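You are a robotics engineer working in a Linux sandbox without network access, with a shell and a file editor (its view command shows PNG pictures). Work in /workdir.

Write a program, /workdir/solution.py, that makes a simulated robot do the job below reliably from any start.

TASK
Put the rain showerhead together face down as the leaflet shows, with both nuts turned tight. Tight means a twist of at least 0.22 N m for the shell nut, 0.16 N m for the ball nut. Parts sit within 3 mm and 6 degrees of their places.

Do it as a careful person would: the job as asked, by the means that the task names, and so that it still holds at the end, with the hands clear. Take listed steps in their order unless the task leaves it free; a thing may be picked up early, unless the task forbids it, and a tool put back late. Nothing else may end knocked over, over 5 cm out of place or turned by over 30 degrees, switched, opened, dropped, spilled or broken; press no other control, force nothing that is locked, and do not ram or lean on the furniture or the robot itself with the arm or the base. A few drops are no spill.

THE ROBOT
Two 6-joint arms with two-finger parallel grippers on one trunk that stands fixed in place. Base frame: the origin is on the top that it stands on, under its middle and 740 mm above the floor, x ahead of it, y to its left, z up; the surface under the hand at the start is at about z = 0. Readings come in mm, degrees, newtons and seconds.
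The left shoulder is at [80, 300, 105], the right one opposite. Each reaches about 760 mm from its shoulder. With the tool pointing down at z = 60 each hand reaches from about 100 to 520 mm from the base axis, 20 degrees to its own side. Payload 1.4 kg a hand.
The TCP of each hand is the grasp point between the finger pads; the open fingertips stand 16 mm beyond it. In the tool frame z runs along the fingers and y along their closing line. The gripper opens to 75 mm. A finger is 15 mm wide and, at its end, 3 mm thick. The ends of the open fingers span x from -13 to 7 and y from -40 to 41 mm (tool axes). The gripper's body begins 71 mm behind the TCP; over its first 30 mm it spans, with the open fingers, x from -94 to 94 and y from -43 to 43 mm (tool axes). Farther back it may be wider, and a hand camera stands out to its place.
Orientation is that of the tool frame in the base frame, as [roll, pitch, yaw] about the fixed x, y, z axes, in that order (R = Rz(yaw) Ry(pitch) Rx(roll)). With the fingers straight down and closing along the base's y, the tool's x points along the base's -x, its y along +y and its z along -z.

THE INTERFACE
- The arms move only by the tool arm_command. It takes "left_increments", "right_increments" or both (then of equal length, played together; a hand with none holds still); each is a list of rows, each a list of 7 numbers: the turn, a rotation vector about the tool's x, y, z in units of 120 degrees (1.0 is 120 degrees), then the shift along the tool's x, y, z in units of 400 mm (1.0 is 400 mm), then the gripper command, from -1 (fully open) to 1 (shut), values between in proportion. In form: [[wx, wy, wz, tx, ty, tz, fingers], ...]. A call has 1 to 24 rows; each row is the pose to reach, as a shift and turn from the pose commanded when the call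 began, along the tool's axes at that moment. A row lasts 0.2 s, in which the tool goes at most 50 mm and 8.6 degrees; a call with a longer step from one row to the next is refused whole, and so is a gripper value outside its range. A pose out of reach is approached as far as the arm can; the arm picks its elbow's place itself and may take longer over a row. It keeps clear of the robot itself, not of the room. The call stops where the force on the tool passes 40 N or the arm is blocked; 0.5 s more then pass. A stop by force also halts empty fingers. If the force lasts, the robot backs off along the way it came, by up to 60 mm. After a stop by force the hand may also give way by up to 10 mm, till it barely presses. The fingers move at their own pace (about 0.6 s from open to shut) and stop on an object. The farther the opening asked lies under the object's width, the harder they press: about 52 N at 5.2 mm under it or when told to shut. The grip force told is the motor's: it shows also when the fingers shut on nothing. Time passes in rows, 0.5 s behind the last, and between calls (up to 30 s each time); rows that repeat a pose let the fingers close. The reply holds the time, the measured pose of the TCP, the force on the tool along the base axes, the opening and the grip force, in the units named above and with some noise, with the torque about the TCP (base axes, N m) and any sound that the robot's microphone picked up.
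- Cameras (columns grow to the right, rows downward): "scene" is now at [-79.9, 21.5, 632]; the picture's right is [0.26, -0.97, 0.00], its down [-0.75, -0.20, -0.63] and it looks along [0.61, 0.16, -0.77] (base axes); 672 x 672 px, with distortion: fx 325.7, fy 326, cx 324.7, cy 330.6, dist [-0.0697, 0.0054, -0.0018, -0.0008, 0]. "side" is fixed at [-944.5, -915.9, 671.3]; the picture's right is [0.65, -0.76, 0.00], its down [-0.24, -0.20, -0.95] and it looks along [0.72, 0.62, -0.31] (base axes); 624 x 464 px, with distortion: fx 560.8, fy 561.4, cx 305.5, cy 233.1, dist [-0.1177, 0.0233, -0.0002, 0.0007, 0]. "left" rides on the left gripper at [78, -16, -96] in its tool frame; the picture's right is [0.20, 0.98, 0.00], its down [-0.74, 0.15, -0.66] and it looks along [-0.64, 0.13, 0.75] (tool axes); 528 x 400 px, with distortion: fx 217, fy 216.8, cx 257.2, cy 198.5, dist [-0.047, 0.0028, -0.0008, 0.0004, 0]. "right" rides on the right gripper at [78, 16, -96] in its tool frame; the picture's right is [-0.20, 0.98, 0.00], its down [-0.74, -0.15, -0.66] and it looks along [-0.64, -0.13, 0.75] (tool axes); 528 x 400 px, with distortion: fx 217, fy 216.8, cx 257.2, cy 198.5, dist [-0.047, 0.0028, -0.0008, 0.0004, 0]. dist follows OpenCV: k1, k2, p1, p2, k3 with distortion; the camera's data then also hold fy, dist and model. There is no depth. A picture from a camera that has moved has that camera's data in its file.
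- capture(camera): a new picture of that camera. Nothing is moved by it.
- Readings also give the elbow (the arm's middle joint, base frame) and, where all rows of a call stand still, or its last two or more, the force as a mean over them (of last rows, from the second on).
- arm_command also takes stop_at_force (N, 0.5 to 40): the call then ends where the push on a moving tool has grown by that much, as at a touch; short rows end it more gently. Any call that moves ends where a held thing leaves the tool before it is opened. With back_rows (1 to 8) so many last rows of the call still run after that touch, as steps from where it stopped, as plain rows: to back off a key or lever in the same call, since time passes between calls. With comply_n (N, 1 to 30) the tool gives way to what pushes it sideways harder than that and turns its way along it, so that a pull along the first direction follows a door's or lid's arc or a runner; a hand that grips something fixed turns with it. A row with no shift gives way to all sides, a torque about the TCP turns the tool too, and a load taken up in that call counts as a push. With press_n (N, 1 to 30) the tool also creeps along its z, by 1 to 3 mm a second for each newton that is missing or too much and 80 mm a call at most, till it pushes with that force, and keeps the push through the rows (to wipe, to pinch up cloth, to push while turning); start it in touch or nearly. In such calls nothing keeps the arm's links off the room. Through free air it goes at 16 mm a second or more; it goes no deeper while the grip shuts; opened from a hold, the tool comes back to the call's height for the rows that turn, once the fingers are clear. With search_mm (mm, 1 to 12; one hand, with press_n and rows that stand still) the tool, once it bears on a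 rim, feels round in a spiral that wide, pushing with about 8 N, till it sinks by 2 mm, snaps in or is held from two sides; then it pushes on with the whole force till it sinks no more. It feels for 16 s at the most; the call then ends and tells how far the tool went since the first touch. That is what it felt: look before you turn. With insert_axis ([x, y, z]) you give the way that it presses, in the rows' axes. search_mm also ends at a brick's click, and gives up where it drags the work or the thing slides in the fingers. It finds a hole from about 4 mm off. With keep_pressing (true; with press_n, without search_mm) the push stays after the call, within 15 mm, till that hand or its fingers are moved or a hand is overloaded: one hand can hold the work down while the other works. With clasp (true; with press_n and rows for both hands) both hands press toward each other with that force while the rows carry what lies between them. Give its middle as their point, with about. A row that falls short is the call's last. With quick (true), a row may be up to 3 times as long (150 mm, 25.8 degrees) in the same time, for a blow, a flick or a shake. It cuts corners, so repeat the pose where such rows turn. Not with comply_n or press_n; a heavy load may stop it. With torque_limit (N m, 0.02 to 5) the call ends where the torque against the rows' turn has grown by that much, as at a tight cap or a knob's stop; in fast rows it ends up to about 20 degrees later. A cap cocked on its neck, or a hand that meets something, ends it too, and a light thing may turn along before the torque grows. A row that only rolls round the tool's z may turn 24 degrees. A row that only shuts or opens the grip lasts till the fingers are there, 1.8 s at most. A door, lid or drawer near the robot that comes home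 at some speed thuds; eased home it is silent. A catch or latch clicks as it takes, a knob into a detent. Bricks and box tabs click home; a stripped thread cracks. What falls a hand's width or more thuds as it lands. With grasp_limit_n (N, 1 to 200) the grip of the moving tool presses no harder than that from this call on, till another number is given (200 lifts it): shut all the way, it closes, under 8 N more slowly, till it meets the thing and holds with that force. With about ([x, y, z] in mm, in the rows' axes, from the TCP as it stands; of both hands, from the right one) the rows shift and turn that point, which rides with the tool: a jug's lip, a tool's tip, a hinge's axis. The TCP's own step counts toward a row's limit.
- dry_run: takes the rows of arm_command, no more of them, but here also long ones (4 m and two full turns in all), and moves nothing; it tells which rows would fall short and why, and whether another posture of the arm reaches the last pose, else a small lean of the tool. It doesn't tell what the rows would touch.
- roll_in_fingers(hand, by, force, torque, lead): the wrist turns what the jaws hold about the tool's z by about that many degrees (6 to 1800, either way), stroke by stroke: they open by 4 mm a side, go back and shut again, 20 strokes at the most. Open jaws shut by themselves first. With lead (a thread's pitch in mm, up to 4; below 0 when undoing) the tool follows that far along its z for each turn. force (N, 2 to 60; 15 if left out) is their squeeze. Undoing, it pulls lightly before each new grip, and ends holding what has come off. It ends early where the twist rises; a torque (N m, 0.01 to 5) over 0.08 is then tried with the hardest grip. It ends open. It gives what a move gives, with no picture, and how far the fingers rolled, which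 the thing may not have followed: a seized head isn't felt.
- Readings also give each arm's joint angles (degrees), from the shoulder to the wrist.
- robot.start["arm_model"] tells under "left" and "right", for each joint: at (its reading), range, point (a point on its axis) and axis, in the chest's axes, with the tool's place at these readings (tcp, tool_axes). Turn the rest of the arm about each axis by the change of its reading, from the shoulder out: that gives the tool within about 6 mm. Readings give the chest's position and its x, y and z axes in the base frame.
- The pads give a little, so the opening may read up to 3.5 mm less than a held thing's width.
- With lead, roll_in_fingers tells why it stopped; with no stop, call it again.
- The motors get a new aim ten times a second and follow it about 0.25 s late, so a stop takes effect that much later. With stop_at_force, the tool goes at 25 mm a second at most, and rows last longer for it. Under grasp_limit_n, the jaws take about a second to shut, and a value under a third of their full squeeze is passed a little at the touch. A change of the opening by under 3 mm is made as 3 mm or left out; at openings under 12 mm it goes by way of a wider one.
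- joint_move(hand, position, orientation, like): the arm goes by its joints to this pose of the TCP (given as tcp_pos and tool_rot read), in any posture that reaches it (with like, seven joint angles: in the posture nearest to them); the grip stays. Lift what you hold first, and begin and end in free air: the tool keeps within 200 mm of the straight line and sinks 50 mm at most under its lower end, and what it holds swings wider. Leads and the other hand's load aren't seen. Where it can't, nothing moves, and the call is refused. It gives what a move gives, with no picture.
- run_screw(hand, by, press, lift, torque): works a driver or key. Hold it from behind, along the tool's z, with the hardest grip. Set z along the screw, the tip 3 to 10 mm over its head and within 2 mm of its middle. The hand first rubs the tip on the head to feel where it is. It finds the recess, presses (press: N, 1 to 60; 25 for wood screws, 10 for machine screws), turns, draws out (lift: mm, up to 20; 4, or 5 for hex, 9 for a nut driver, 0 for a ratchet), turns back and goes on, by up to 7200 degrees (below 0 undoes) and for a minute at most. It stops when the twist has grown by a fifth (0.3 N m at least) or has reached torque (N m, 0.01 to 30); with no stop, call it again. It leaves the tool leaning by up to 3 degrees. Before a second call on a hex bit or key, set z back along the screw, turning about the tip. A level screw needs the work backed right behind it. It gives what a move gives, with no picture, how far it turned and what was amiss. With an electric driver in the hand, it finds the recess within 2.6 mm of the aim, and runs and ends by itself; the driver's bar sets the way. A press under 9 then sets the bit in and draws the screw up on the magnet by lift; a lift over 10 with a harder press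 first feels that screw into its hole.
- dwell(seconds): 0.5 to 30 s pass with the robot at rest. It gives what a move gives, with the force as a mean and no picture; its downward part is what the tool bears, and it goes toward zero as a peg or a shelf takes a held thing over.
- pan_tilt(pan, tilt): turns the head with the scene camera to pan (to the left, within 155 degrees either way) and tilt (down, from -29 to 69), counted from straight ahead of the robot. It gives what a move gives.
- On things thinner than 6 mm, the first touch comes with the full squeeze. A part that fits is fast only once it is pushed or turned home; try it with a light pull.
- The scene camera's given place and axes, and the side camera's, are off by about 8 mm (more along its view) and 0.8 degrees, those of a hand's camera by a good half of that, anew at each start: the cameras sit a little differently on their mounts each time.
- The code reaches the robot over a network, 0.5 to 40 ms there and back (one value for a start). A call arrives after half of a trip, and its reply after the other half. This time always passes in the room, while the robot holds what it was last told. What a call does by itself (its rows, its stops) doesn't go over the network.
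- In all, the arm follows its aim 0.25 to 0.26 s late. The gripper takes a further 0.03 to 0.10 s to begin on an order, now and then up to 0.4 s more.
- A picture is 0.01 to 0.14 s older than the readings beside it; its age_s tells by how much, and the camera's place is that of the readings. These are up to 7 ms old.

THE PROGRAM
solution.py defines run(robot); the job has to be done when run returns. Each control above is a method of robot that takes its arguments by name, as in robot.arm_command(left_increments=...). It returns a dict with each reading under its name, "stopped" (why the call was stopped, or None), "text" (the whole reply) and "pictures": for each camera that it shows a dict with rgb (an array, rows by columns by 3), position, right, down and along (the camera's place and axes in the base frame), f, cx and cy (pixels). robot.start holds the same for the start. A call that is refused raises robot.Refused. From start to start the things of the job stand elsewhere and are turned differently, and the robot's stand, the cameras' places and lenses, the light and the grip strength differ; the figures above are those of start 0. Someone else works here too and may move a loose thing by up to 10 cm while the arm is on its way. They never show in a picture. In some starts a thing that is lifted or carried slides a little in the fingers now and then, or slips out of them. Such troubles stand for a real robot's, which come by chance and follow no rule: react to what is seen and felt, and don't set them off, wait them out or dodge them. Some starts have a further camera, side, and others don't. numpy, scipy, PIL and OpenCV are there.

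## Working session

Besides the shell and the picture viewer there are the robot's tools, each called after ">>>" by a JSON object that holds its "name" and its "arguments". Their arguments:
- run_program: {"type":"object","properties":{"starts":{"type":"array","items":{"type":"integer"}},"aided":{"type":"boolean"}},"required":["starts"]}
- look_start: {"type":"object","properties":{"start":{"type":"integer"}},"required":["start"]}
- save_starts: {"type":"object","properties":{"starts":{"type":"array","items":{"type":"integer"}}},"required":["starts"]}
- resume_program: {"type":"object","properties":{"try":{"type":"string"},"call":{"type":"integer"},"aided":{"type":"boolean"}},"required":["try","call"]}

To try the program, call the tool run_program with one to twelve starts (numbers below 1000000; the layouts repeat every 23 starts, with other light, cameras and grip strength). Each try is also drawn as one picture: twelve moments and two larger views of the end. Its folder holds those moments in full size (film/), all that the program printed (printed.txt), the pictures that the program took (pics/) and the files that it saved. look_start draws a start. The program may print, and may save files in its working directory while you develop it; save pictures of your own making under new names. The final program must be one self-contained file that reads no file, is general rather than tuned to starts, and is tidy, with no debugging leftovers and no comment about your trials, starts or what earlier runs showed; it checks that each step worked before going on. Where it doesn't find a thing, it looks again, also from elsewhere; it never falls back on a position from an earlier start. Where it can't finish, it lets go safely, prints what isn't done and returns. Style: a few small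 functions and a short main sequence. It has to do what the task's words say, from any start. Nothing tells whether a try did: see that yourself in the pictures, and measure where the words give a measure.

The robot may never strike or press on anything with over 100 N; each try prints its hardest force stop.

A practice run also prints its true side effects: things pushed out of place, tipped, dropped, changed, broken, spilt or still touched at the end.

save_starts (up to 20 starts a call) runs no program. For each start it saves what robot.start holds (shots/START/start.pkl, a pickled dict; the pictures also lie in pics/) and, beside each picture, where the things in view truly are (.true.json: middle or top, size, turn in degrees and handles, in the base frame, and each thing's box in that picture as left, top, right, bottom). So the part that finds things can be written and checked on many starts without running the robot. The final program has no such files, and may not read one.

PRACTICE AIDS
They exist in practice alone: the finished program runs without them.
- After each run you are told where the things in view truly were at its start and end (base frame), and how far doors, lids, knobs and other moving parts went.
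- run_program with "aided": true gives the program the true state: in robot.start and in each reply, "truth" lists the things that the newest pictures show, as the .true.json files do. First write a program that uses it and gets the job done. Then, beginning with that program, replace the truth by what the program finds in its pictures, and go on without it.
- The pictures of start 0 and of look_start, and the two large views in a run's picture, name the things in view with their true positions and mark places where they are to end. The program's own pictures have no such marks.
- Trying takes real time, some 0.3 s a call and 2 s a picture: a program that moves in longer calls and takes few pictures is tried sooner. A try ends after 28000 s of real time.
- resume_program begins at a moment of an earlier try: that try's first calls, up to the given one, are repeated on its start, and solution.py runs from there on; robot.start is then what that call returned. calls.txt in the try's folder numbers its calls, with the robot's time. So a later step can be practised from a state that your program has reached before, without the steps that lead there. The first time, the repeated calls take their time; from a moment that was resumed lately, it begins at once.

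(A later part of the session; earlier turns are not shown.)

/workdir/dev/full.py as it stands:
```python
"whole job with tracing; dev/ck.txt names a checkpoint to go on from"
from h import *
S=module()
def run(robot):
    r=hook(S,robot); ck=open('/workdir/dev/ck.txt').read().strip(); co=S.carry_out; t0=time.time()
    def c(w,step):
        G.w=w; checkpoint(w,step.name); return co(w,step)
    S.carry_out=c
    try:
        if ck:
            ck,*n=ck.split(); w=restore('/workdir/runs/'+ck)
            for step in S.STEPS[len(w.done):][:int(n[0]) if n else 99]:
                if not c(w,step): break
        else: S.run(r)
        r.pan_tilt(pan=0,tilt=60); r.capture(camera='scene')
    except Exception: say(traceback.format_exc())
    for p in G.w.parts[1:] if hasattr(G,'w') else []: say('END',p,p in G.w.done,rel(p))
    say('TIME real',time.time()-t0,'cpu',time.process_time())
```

>>> {"name": "run_program", "arguments": {"starts": [60,62,44,41,32,45,43,26,36,42], "aided": true}}

```text
start 60: the program ran to its end; ended at 673 s after 526 calls; force stops 0; side effects: none; picture: runs/047_start60/film.png
truly, at the start (base frame, mm): face plate middle [436.0, 119.0, 38.0], turned -148.0 degrees; nozzle pad middle [332.0, 339.0, 10.0], turned -37.0 degrees; nozzle pad middle [363.0, 236.0, 10.0], turned 61.0 degrees; nozzle pad middle [378.0, -266.0, 10.0], turned 106.0 degrees; nozzle pad middle [325.0, -156.0, 10.0], turned 152.0 degrees; nozzle pad middle [299.0, -35.0, 10.0], turned 110.0 degrees; nozzle pad middle [155.0, -119.0, 10.0], turned 18.0 degrees; jet ring middle [196.0, -11.0, 4.0], turned -116.0 degrees; spreader disc middle [442.0, 438.0, 7.0], turned 11.0 degrees; stem seal middle [116.0, 85.0, 4.0], turned 62.0 degrees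; back shell middle [822.0, 379.0, 17.0], turned 140.0 degrees; flow limiter middle [431.0, -35.0, 6.0], turned 148.0 degrees; ball seat middle [72.0, -60.0, 5.0], turned -12.0 degrees; ball joint middle [629.0, 438.0, 20.0], turned -111.0 degrees; inlet strainer middle [674.0, 508.0, 8.0], turned -144.0 degrees; shell nut middle [556.0, 222.0, 5.0], turned 67.0 degrees
truly, at the end (base frame, mm): face plate middle [229.0, 0.0, 38.0], turned -180.0 degrees; nozzle pad middle [254.0, -42.0, 13.0], turned -61.0 degrees; nozzle pad middle [254.0, 43.0, 13.0], turned 60.0 degrees; nozzle pad middle [205.0, -44.0, 13.0], turned -119.0 degrees; nozzle pad middle [179.0, -1.0, 13.0], turned -179.0 degrees; nozzle pad middle [204.0, 42.0, 13.0], turned 120.0 degrees; nozzle pad middle [278.0, 0.0, 13.0], turned 2.0 degrees; jet ring middle [229.0, 0.0, 7.0], turned -119.0 degrees; spreader disc middle [229.0, 0.0, 19.0], turned -60.0 degrees; stem seal middle [229.0, 1.0, 30.0], turned 78.0 degrees; back shell middle [818.0, 379.0, 17.0], turned 140.0 degrees; flow limiter middle [431.0, -35.0, 6.0], turned 148.0 degrees; ball seat middle [72.0, -60.0, 5.0], turned -12.0 degrees; ball joint middle [629.0, 438.0, 20.0], turned -111.0 degrees; inlet strainer middle [674.0, 508.0, 8.0], turned -144.0 degrees; shell nut middle [556.0, 222.0, 5.0], turned 67.0 degrees
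back shell: something is in the way of the left arm
back shell: something is in the way of the left arm
back shell: something is in the way of the left arm
back shell: something is in the way of the left arm
back shell: something is in the way of the left arm
back shell: something is in the way of the left arm
back shell: something is in the way of the left arm
Not fitted: back shell, shell nut, flow limiter, ball seat, ball joint, ball nut, inlet strainer

start 62: the program ran to its end; ended at 1315 s after 978 calls; force stops 0; side effects: none; picture: runs/047_start62/film.png
truly, at the start (base frame, mm): face plate middle [441.0, 211.0, 38.0], turned 47.0 degrees; nozzle pad middle [391.0, -45.0, 10.0], turned 157.0 degrees; nozzle pad middle [126.0, -39.0, 10.0], turned -145.0 degrees; nozzle pad middle [274.0, -23.0, 10.0], turned 145.0 degrees; nozzle pad middle [568.0, 116.0, 10.0], turned 36.0 degrees; nozzle pad middle [232.0, 114.0, 10.0], turned 97.0 degrees; nozzle pad middle [241.0, -133.0, 10.0], turned -152.0 degrees; jet ring middle [335.0, 72.0, 4.0], turned 81.0 degrees; spreader disc middle [281.0, 395.0, 7.0], turned -117.0 degrees; stem seal middle [458.0, -72.0, 4.0], turned 124.0 degrees; back shell middle [681.0, 452.0, 17.0], turned -123.0 degrees; flow limiter middle [377.0, -129.0, 6.0], turned -6.0 degrees; ball seat middle [184.0, -194.0, 5.0], turned -174.0 degrees; ball joint middle [609.0, 216.0, 20.0], turned -154.0 degrees; inlet strainer middle [499.0, 360.0, 8.0], turned -30.0 degrees; shell nut middle [270.0, 242.0, 5.0], turned 84.0 degrees
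truly, at the end (base frame, mm): face plate middle [234.0, 18.0, 38.0], turned 171.0 degrees; nozzle pad middle [283.0, 11.0, 13.0], turned -9.0 degrees; nozzle pad middle [186.0, 26.0, 13.0], turned 171.0 degrees; nozzle pad middle [204.0, -19.0, 13.0], turned -129.0 degrees; nozzle pad middle [217.0, 64.0, 13.0], turned 110.0 degrees; nozzle pad middle [266.0, 56.0, 13.0], turned 52.0 degrees; jet ring middle [234.0, 19.0, 7.0], turned -150.0 degrees; spreader disc middle [234.0, 18.0, 19.0], turned -8.0 degrees; stem seal middle [234.0, 19.0, 30.0], turned -37.0 degrees; back shell middle [234.0, 18.0, 31.0], turned -13.0 degrees; flow limiter middle [234.0, 18.0, 74.0], turned -92.0 degrees; ball seat middle [234.0, 19.0, 81.0], turned 123.0 degrees; ball joint middle [234.0, 18.0, 101.0], turned 45.0 degrees; inlet strainer middle [233.0, 19.0, 121.0], turned -90.0 degrees; shell nut middle [234.0, 18.0, 54.0], turned -155.0 degrees; ball nut middle [234.0, 18.0, 83.0], turned -50.0 degrees
nozzle pad: the left arm stopped: out of reach

start 44: the program ran to its end; ended at 1446 s after 1066 calls; force stops 0; side effects: none; picture: runs/047_start44/film.png
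truly, at the start (base frame, mm): face plate middle [464.0, 213.0, 38.0], turned -134.0 degrees; nozzle pad middle [275.0, 6.0, 10.0], turned -15.0 degrees; nozzle pad middle [325.0, 320.0, 10.0], turned 148.0 degrees; nozzle pad middle [167.0, 43.0, 10.0], turned -96.0 degrees; nozzle pad middle [544.0, 90.0, 10.0], turned -12.0 degrees; nozzle pad middle [278.0, -283.0, 10.0], turned -30.0 degrees; nozzle pad middle [246.0, -101.0, 10.0], turned 61.0 degrees; jet ring middle [269.0, 230.0, 4.0], turned 31.0 degrees; spreader disc middle [372.0, 502.0, 7.0], turned -31.0 degrees; stem seal middle [132.0, -66.0, 4.0], turned 5.0 degrees; back shell middle [808.0, 344.0, 17.0], turned -10.0 degrees; flow limiter middle [43.0, 95.0, 6.0], turned 128.0 degrees; ball seat middle [349.0, -82.0, 5.0], turned -147.0 degrees; ball joint middle [641.0, 496.0, 20.0], turned -157.0 degrees; inlet strainer middle [540.0, 704.0, 8.0], turned 156.0 degrees; shell nut middle [430.0, 6.0, 5.0], turned -134.0 degrees
truly, at the end (base frame, mm): face plate middle [231.0, 17.0, 38.0], turned -1.0 degrees; nozzle pad middle [281.0, 16.0, 13.0], turned -1.0 degrees; nozzle pad middle [256.0, 61.0, 13.0], turned 59.0 degrees; nozzle pad middle [207.0, 60.0, 13.0], turned 119.0 degrees; nozzle pad middle [181.0, 18.0, 13.0], turned -180.0 degrees; nozzle pad middle [255.0, -25.0, 13.0], turned -60.0 degrees; jet ring middle [231.0, 18.0, 7.0], turned 177.0 degrees; spreader disc middle [231.0, 17.0, 19.0], turned 59.0 degrees; stem seal middle [231.0, 18.0, 30.0], turned 179.0 degrees; back shell middle [231.0, 18.0, 31.0], turned 111.0 degrees; flow limiter middle [230.0, 18.0, 74.0], turned -21.0 degrees; ball joint middle [230.0, 17.0, 101.0], turned 12.0 degrees; inlet strainer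 middle [230.0, 17.0, 121.0], turned 66.0 degrees; shell nut middle [231.0, 17.0, 54.0], turned 17.0 degrees; ball nut middle [231.0, 17.0, 83.0], turned -110.0 degrees

start 41: the program ran to its end; ended at 1338 s after 949 calls; force stops 0; side effects: none; picture: runs/047_start41/film.png
truly, at the start (base frame, mm): face plate middle [297.0, 252.0, 38.0], turned 179.0 degrees; nozzle pad middle [429.0, -8.0, 10.0], turned -165.0 degrees; nozzle pad middle [247.0, 20.0, 10.0], turned 160.0 degrees; nozzle pad middle [536.0, -122.0, 10.0], turned 158.0 degrees; nozzle pad middle [420.0, -115.0, 10.0], turned 47.0 degrees; nozzle pad middle [461.0, 116.0, 10.0], turned -28.0 degrees; nozzle pad middle [346.0, 7.0, 10.0], turned 79.0 degrees; jet ring middle [386.0, 439.0, 4.0], turned -130.0 degrees; spreader disc middle [117.0, 486.0, 7.0], turned -136.0 degrees; stem seal middle [442.0, 325.0, 4.0], turned -74.0 degrees; back shell middle [440.0, 711.0, 17.0], turned -2.0 degrees; flow limiter middle [539.0, 317.0, 6.0], turned -93.0 degrees; ball seat middle [75.0, 160.0, 5.0], turned -150.0 degrees; ball joint middle [277.0, 461.0, 20.0], turned 157.0 degrees; inlet strainer middle [119.0, 616.0, 8.0], turned -132.0 degrees; shell nut middle [386.0, 565.0, 5.0], turned -9.0 degrees
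truly, at the end (base frame, mm): face plate middle [226.0, 14.0, 38.0], turned -66.0 degrees; nozzle pad middle [256.0, 54.0, 13.0], turned 54.0 degrees; nozzle pad middle [275.0, 9.0, 13.0], turned -6.0 degrees; nozzle pad middle [206.0, 59.0, 13.0], turned 114.0 degrees; nozzle pad middle [198.0, -26.0, 13.0], turned -126.0 degrees; nozzle pad middle [178.0, 18.0, 13.0], turned 174.0 degrees; nozzle pad middle [247.0, -31.0, 13.0], turned -66.0 degrees; jet ring middle [226.0, 14.0, 7.0], turned 14.0 degrees; spreader disc middle [227.0, 13.0, 19.0], turned -126.0 degrees; stem seal middle [227.0, 13.0, 30.0], turned 49.0 degrees; back shell middle [226.0, 14.0, 31.0], turned 73.0 degrees; flow limiter middle [227.0, 14.0, 74.0], turned 104.0 degrees; ball seat middle [226.0, 14.0, 81.0], turned 87.0 degrees; ball joint middle [227.0, 14.0, 101.0], turned -63.0 degrees; inlet strainer middle [227.0, 14.0, 121.0], turned 74.0 degrees; shell nut middle [226.0, 14.0, 54.0], turned 59.0 degrees
jet ring: the jet ring is not where it was

start 32: the program ran to its end; ended at 1222 s after 866 calls; force stops 0; side effects: none; picture: runs/047_start32/film.png
truly, at the start (base frame, mm): face plate middle [316.0, 131.0, 38.0], turned 82.0 degrees; nozzle pad middle [520.0, -157.0, 10.0], turned -108.0 degrees; nozzle pad middle [289.0, 315.0, 10.0], turned 136.0 degrees; nozzle pad middle [331.0, -51.0, 10.0], turned -105.0 degrees; nozzle pad middle [489.0, 78.0, 10.0], turned 94.0 degrees; nozzle pad middle [340.0, -165.0, 10.0], turned -17.0 degrees; nozzle pad middle [359.0, -262.0, 10.0], turned 93.0 degrees; jet ring middle [112.0, -66.0, 4.0], turned -8.0 degrees; spreader disc middle [325.0, 480.0, 7.0], turned 21.0 degrees; stem seal middle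 [212.0, -20.0, 4.0], turned 73.0 degrees; back shell middle [594.0, 569.0, 17.0], turned 177.0 degrees; flow limiter middle [212.0, -226.0, 6.0], turned 104.0 degrees; ball seat middle [389.0, 9.0, 5.0], turned 137.0 degrees; ball joint middle [539.0, 143.0, 20.0], turned 138.0 degrees; inlet strainer middle [432.0, 140.0, 8.0], turned 37.0 degrees; shell nut middle [447.0, 243.0, 5.0], turned -87.0 degrees
truly, at the end (base frame, mm): face plate middle [234.0, 11.0, 38.0], turned -126.0 degrees; nozzle pad middle [263.0, 51.0, 13.0], turned 56.0 degrees; nozzle pad middle [214.0, 55.0, 13.0], turned 115.0 degrees; nozzle pad middle [283.0, 5.0, 13.0], turned -6.0 degrees; nozzle pad middle [205.0, -30.0, 13.0], turned -125.0 degrees; nozzle pad middle [185.0, 15.0, 13.0], turned 175.0 degrees; nozzle pad middle [255.0, -34.0, 13.0], turned -66.0 degrees; jet ring middle [234.0, 10.0, 7.0], turned 147.0 degrees; spreader disc middle [234.0, 11.0, 19.0], turned 114.0 degrees; stem seal middle [234.0, 10.0, 30.0], turned -57.0 degrees; back shell middle [234.0, 11.0, 31.0], turned -92.0 degrees; ball seat middle [234.0, 11.0, 81.0], turned 32.0 degrees; ball joint middle [235.0, 11.0, 101.0], turned -12.0 degrees; inlet strainer middle [235.0, 11.0, 121.0], turned -9.0 degrees; shell nut middle [234.0, 11.0, 54.0], turned 33.0 degrees; ball nut middle [234.0, 11.0, 83.0], turned 130.0 degrees
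nozzle pad: the nozzle pad is not where it was

start 45: the program ran to its end; ended at 1322 s after 985 calls; force stops 0; side effects: none; picture: runs/047_start45/film.png
truly, at the start (base frame, mm): face plate middle [389.0, -8.0, 38.0], turned 153.0 degrees; nozzle pad middle [236.0, 89.0, 10.0], turned 91.0 degrees; nozzle pad middle [158.0, -217.0, 10.0], turned -7.0 degrees; nozzle pad middle [247.0, -338.0, 10.0], turned -101.0 degrees; nozzle pad middle [278.0, -162.0, 10.0], turned -9.0 degrees; nozzle pad middle [195.0, 22.0, 10.0], turned 92.0 degrees; nozzle pad middle [497.0, -262.0, 10.0], turned -9.0 degrees; jet ring middle [207.0, -67.0, 4.0], turned 91.0 degrees; spreader disc middle [359.0, 216.0, 7.0], turned -20.0 degrees; stem seal middle [335.0, -475.0, 4.0], turned -179.0 degrees; back shell middle [437.0, 425.0, 17.0], turned 3.0 degrees; flow limiter middle [492.0, -337.0, 6.0], turned 41.0 degrees; ball seat middle [504.0, -386.0, 5.0], turned 80.0 degrees; ball joint middle [524.0, 231.0, 20.0], turned -175.0 degrees; inlet strainer middle [591.0, 177.0, 8.0], turned -168.0 degrees; shell nut middle [542.0, 130.0, 5.0], turned -84.0 degrees
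truly, at the end (base frame, mm): face plate middle [232.0, 11.0, 38.0], turned -47.0 degrees; nozzle pad middle [266.0, -26.0, 13.0], turned -48.0 degrees; nozzle pad middle [198.0, 48.0, 13.0], turned 132.0 degrees; nozzle pad middle [217.0, -36.0, 13.0], turned -107.0 degrees; nozzle pad middle [185.0, 0.0, 13.0], turned -167.0 degrees; nozzle pad middle [247.0, 58.0, 13.0], turned 72.0 degrees; nozzle pad middle [281.0, 22.0, 13.0], turned 13.0 degrees; jet ring middle [232.0, 11.0, 7.0], turned -75.0 degrees; spreader disc middle [232.0, 10.0, 19.0], turned 133.0 degrees; stem seal middle [232.0, 11.0, 30.0], turned 100.0 degrees; back shell middle [232.0, 11.0, 31.0], turned 96.0 degrees; flow limiter middle [232.0, 11.0, 74.0], turned -4.0 degrees; ball seat middle [232.0, 10.0, 81.0], turned 39.0 degrees; ball joint middle [232.0, 10.0, 101.0], turned 23.0 degrees; inlet strainer middle [232.0, 11.0, 121.0], turned 145.0 degrees; shell nut middle [232.0, 11.0, 54.0], turned 36.0 degrees
spreader disc: the spreader disc is not where it was
back shell: the left arm stopped: stopped in row 8 (left hand): the held thing left the tool; the commanded pose is now the measured one

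start 43: the program ran to its end; ended at 1269 s after 932 calls; force stops 0; side effects: none; picture: runs/047_start43/film.png
truly, at the start (base frame, mm): face plate middle [396.0, 236.0, 38.0], turned -103.0 degrees; nozzle pad middle [570.0, 252.0, 10.0], turned -79.0 degrees; nozzle pad middle [190.0, 170.0, 10.0], turned 128.0 degrees; nozzle pad middle [388.0, -236.0, 10.0], turned -119.0 degrees; nozzle pad middle [152.0, -233.0, 10.0], turned 82.0 degrees; nozzle pad middle [328.0, -29.0, 10.0], turned 176.0 degrees; nozzle pad middle [444.0, 86.0, 10.0], turned 150.0 degrees; jet ring middle [113.0, 58.0, 4.0], turned -98.0 degrees; spreader disc middle [404.0, 443.0, 7.0], turned 174.0 degrees; stem seal middle [235.0, -72.0, 4.0], turned 115.0 degrees; back shell middle [329.0, 729.0, 17.0], turned -120.0 degrees; flow limiter middle [515.0, 93.0, 6.0], turned 49.0 degrees; ball seat middle [587.0, -37.0, 5.0], turned -95.0 degrees; ball joint middle [469.0, 606.0, 20.0], turned 71.0 degrees; inlet strainer middle [538.0, 542.0, 8.0], turned 87.0 degrees; shell nut middle [577.0, 385.0, 5.0], turned -18.0 degrees
truly, at the end (base frame, mm): face plate middle [233.0, 13.0, 38.0], turned 35.0 degrees; nozzle pad middle [189.0, 34.0, 13.0], turned 155.0 degrees; nozzle pad middle [238.0, -35.0, 13.0], turned -86.0 degrees; nozzle pad middle [230.0, 63.0, 13.0], turned 94.0 degrees; nozzle pad middle [193.0, -15.0, 13.0], turned -144.0 degrees; nozzle pad middle [274.0, 42.0, 13.0], turned 36.0 degrees; nozzle pad middle [278.0, -7.0, 13.0], turned -26.0 degrees; jet ring middle [233.0, 13.0, 7.0], turned 125.0 degrees; spreader disc middle [234.0, 13.0, 19.0], turned -85.0 degrees; stem seal middle [233.0, 14.0, 30.0], turned -54.0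 degrees; back shell middle [233.0, 13.0, 31.0], turned -45.0 degrees; flow limiter middle [234.0, 13.0, 74.0], turned -86.0 degrees; ball seat middle [233.0, 13.0, 81.0], turned -152.0 degrees; ball joint middle [233.0, 14.0, 101.0], turned -123.0 degrees; inlet strainer middle [233.0, 14.0, 121.0], turned -2.0 degrees; shell nut middle [233.0, 13.0, 54.0], turned 105.0 degrees

start 26: the program ran to its end; ended at 1736 s after 1417 calls; force stops 0; side effects: none; picture: runs/047_start26/film.png
truly, at the start (base frame, mm): face plate middle [383.0, 180.0, 38.0], turned -92.0 degrees; nozzle pad middle [259.0, 297.0, 10.0], turned 100.0 degrees; nozzle pad middle [170.0, 25.0, 10.0], turned -38.0 degrees; nozzle pad middle [360.0, -222.0, 10.0], turned 145.0 degrees; nozzle pad middle [541.0, 176.0, 10.0], turned -175.0 degrees; nozzle pad middle [454.0, -299.0, 10.0], turned 104.0 degrees; nozzle pad middle [262.0, -225.0, 10.0], turned 87.0 degrees; jet ring middle [321.0, -64.0, 4.0], turned 130.0 degrees; spreader disc middle [369.0, 459.0, 7.0], turned -7.0 degrees; stem seal middle [151.0, -158.0, 4.0], turned 122.0 degrees; back shell middle [551.0, 643.0, 17.0], turned 61.0 degrees; flow limiter middle [536.0, -149.0, 6.0], turned 8.0 degrees; ball seat middle [235.0, -109.0, 5.0], turned -10.0 degrees; ball joint middle [611.0, 242.0, 20.0], turned -147.0 degrees; inlet strainer middle [300.0, 656.0, 8.0], turned 28.0 degrees; shell nut middle [562.0, 402.0, 5.0], turned -127.0 degrees
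truly, at the end (base frame, mm): face plate middle [231.0, 6.0, 38.0], turned 144.0 degrees; nozzle pad middle [227.0, -43.0, 13.0], turned -95.0 degrees; nozzle pad middle [272.0, -22.0, 13.0], turned -35.0 degrees; nozzle pad middle [191.0, 35.0, 13.0], turned 145.0 degrees; nozzle pad middle [237.0, 56.0, 13.0], turned 83.0 degrees; nozzle pad middle [276.0, 27.0, 13.0], turned 25.0 degrees; jet ring middle [231.0, 6.0, 7.0], turned 49.0 degrees; spreader disc middle [232.0, 6.0, 19.0], turned -155.0 degrees; stem seal middle [231.0, 6.0, 30.0], turned 49.0 degrees; back shell middle [231.0, 7.0, 31.0], turned -112.0 degrees; flow limiter middle [113.0, -269.0, 6.0], turned -131.0 degrees; ball seat middle [235.0, -109.0, 5.0], turned -10.0 degrees; ball joint middle [611.0, 242.0, 20.0], turned -147.0 degrees; inlet strainer middle [300.0, 656.0, 8.0], turned 28.0 degrees; shell nut middle [231.0, 6.0, 54.0], turned 68.0 degrees; ball nut middle [397.0, 589.0, 16.0], turned -103.0 degrees
jet ring: the right arm stopped: stopped in row 10 (right hand): the held thing left the tool; the commanded pose is now the measured one
stem seal: the stem seal is not where it was
flow limiter: the right arm stopped: stopped in row 15 (right hand): the held thing left the tool; the commanded pose is now the measured one
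flow limiter: the flow limiter is nowhere to be seen
flow limiter: the flow limiter is nowhere to be seen
flow limiter: the flow limiter is nowhere to be seen
flow limiter: the flow limiter is nowhere to be seen
flow limiter: the flow limiter is nowhere to be seen
flow limiter: the flow limiter is nowhere to be seen
Not fitted: flow limiter, ball seat, ball joint, ball nut, inlet strainer

start 36: the program ran to its end; ended at 1215 s after 886 calls; force stops 0; side effects: none; picture: runs/047_start36/film.png
truly, at the start (base frame, mm): face plate middle [418.0, 245.0, 38.0], turned -14.0 degrees; nozzle pad middle [269.0, 127.0, 10.0], turned 145.0 degrees; nozzle pad middle [332.0, -129.0, 10.0], turned 88.0 degrees; nozzle pad middle [211.0, -151.0, 10.0], turned -127.0 degrees; nozzle pad middle [562.0, 162.0, 10.0], turned 153.0 degrees; nozzle pad middle [393.0, -59.0, 10.0], turned -95.0 degrees; nozzle pad middle [522.0, -162.0, 10.0], turned 8.0 degrees; jet ring middle [492.0, -71.0, 4.0], turned 59.0 degrees; spreader disc middle [204.0, 500.0, 7.0], turned 125.0 degrees; stem seal middle [201.0, 232.0, 4.0], turned 120.0 degrees; back shell middle [553.0, 727.0, 17.0], turned 141.0 degrees; flow limiter middle [373.0, -234.0, 6.0], turned -136.0 degrees; ball seat middle [120.0, 149.0, 5.0], turned -25.0 degrees; ball joint middle [408.0, 361.0, 20.0], turned 119.0 degrees; inlet strainer middle [548.0, 304.0, 8.0], turned -42.0 degrees; shell nut middle [227.0, 347.0, 5.0], turned 40.0 degrees
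truly, at the end (base frame, mm): face plate middle [232.0, 12.0, 38.0], turned 132.0 degrees; nozzle pad middle [266.0, -24.0, 13.0], turned -48.0 degrees; nozzle pad middle [216.0, -34.0, 13.0], turned -108.0 degrees; nozzle pad middle [247.0, 60.0, 13.0], turned 71.0 degrees; nozzle pad middle [280.0, 22.0, 13.0], turned 11.0 degrees; nozzle pad middle [198.0, 50.0, 13.0], turned 131.0 degrees; nozzle pad middle [183.0, 3.0, 13.0], turned -168.0 degrees; jet ring middle [232.0, 13.0, 7.0], turned -88.0 degrees; spreader disc middle [232.0, 12.0, 19.0], turned -168.0 degrees; stem seal middle [232.0, 12.0, 30.0], turned -103.0 degrees; back shell middle [231.0, 13.0, 31.0], turned -128.0 degrees; flow limiter middle [232.0, 13.0, 74.0], turned 168.0 degrees; ball seat middle [232.0, 13.0, 81.0], turned -141.0 degrees; ball joint middle [232.0, 13.0, 101.0], turned -47.0 degrees; inlet strainer middle [232.0, 14.0, 121.0], turned -102.0 degrees; shell nut middle [232.0, 12.0, 54.0], turned 125.0 degrees

start 42: the program ran to its end; ended at 442 s after 414 calls; force stops 0; side effects: none; picture: runs/047_start42/film.png
truly, at the start (base frame, mm): face plate middle [536.0, 242.0, 38.0], turned 54.0 degrees; nozzle pad middle [438.0, 357.0, 10.0], turned 43.0 degrees; nozzle pad middle [391.0, 175.0, 10.0], turned -131.0 degrees; nozzle pad middle [149.0, -79.0, 10.0], turned -75.0 degrees; nozzle pad middle [342.0, 105.0, 10.0], turned -18.0 degrees; nozzle pad middle [78.0, 155.0, 10.0], turned -87.0 degrees; nozzle pad middle [391.0, -211.0, 10.0], turned -15.0 degrees; jet ring middle [473.0, 101.0, 4.0], turned -58.0 degrees; spreader disc middle [224.0, 473.0, 7.0], turned 141.0 degrees; stem seal middle [404.0, 19.0, 4.0], turned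 -9.0 degrees; back shell middle [740.0, 480.0, 17.0], turned -79.0 degrees; flow limiter middle [371.0, -77.0, 6.0], turned -68.0 degrees; ball seat middle [275.0, -27.0, 5.0], turned 80.0 degrees; ball joint middle [604.0, 118.0, 20.0], turned 39.0 degrees; inlet strainer middle [386.0, 319.0, 8.0], turned -6.0 degrees; shell nut middle [689.0, 328.0, 5.0], turned 68.0 degrees
truly, at the end (base frame, mm): face plate middle [226.0, 3.0, 38.0], turned 0.0 degrees; nozzle pad middle [438.0, 357.0, 10.0], turned 43.0 degrees; nozzle pad middle [176.0, 4.0, 13.0], turned -180.0 degrees; nozzle pad middle [201.0, -41.0, 13.0], turned -120.0 degrees; nozzle pad middle [250.0, -39.0, 13.0], turned -60.0 degrees; nozzle pad middle [-3.0, 161.0, 10.0], turned -97.0 degrees; nozzle pad middle [250.0, 45.0, 13.0], turned 60.0 degrees; jet ring middle [226.0, 2.0, 7.0], turned -97.0 degrees; spreader disc middle [224.0, 473.0, 7.0], turned 141.0 degrees; stem seal middle [404.0, 19.0, 4.0], turned -9.0 degrees; back shell middle [740.0, 480.0, 17.0], turned -79.0 degrees; flow limiter middle [371.0, -77.0, 6.0], turned -68.0 degrees; ball seat middle [332.0, -307.0, 5.0], turned 39.0 degrees; ball joint middle [604.0, 118.0, 20.0], turned 39.0 degrees; inlet strainer middle [386.0, 319.0, 8.0], turned -6.0 degrees; shell nut middle [689.0, 328.0, 5.0], turned 68.0 degrees
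nozzle pad: the nozzle pad is not where it was
nozzle pad: the left arm refused: it found no way there; nothing moved
nozzle pad: the left arm stopped: out of reach
nozzle pad: the left arm refused: it found no way there; nothing moved
nozzle pad: the hands are not clear
nozzle pad: the hands are not clear
nozzle pad: the hands are not clear
nozzle pad: the hands are not clear
Not fitted: nozzle pad, nozzle pad, spreader disc, stem seal, back shell, shell nut, flow limiter, ball seat, ball joint, ball nut, inlet strainer
The hands are not clear.
```

```bash
cd /workdir && wc -l src/*.py && cat solution.py && ls dev runs | head -120
```

```text
  147 src/a_geometry.py
  210 src/b_shapes.py
  131 src/c_vision.py
  188 src/d_world.py
  310 src/e_arm.py
  189 src/f_survey.py
  284 src/g_handling.py
  422 src/h_assembly.py
 1881 total
import sys; sys.path.insert(0,'/workdir/dev')
from full import run
dev:
T
__pycache__
backdrops.pkl
base.py
bd.py
bd2.py
bias.py
bias2.py
cal1.py
cal2.py
cal3.py
cal4.py
cal_0.pkl
cal_1.pkl
cal_10.pkl
cal_22.pkl
cal_3.pkl
cal_5.pkl
cal_8.pkl
ck.txt
collect.py
crops.py
d1.py
d2.py
d3.py
dips.py
dots.py
ed.py
fake.py
fine.py
fip.py
fip2.py
fip3.py
fr2.py
fr3.py
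frp.py
full.py
geo.py
grips.pkl
h.py
jr.py
kin.py
last.sh
lays.py
lead.py
lim.py
lk.py
mot.py
mounts.py
moved.py
mv.py
obs.py
ov.py
plan.py
plot.py
probe.pkl
probe2.pkl
probe2.py
pulse.npy
rec.py
refeed.py
replay.py
see.py
selfc.py
sm.py
spin.py
sq.py
sq2.py
sv.py
tex.py
tilt.py
tops.py
tops2.py
v1.py
ws.py
x1.py
x2.py
x3.py
x4.py
x5.py

runs:
003_start0
004_start0
005_start0
006_start11
006_start2
007_start2
008_start2
009_start1
009_start10
009_start22
009_start3
009_start5
009_start8
010_start1
011_start13
012_start13
013_start13
014_start13
015_start13
016_start13
017_start13
018_start13
019_start13
020_start13
021_start13
022_start13
023_start13
024_start13
025_start13
026_start13
027_start13
028_start13
029_start13
030_start13
031_start13
032_start13
033_start13
```

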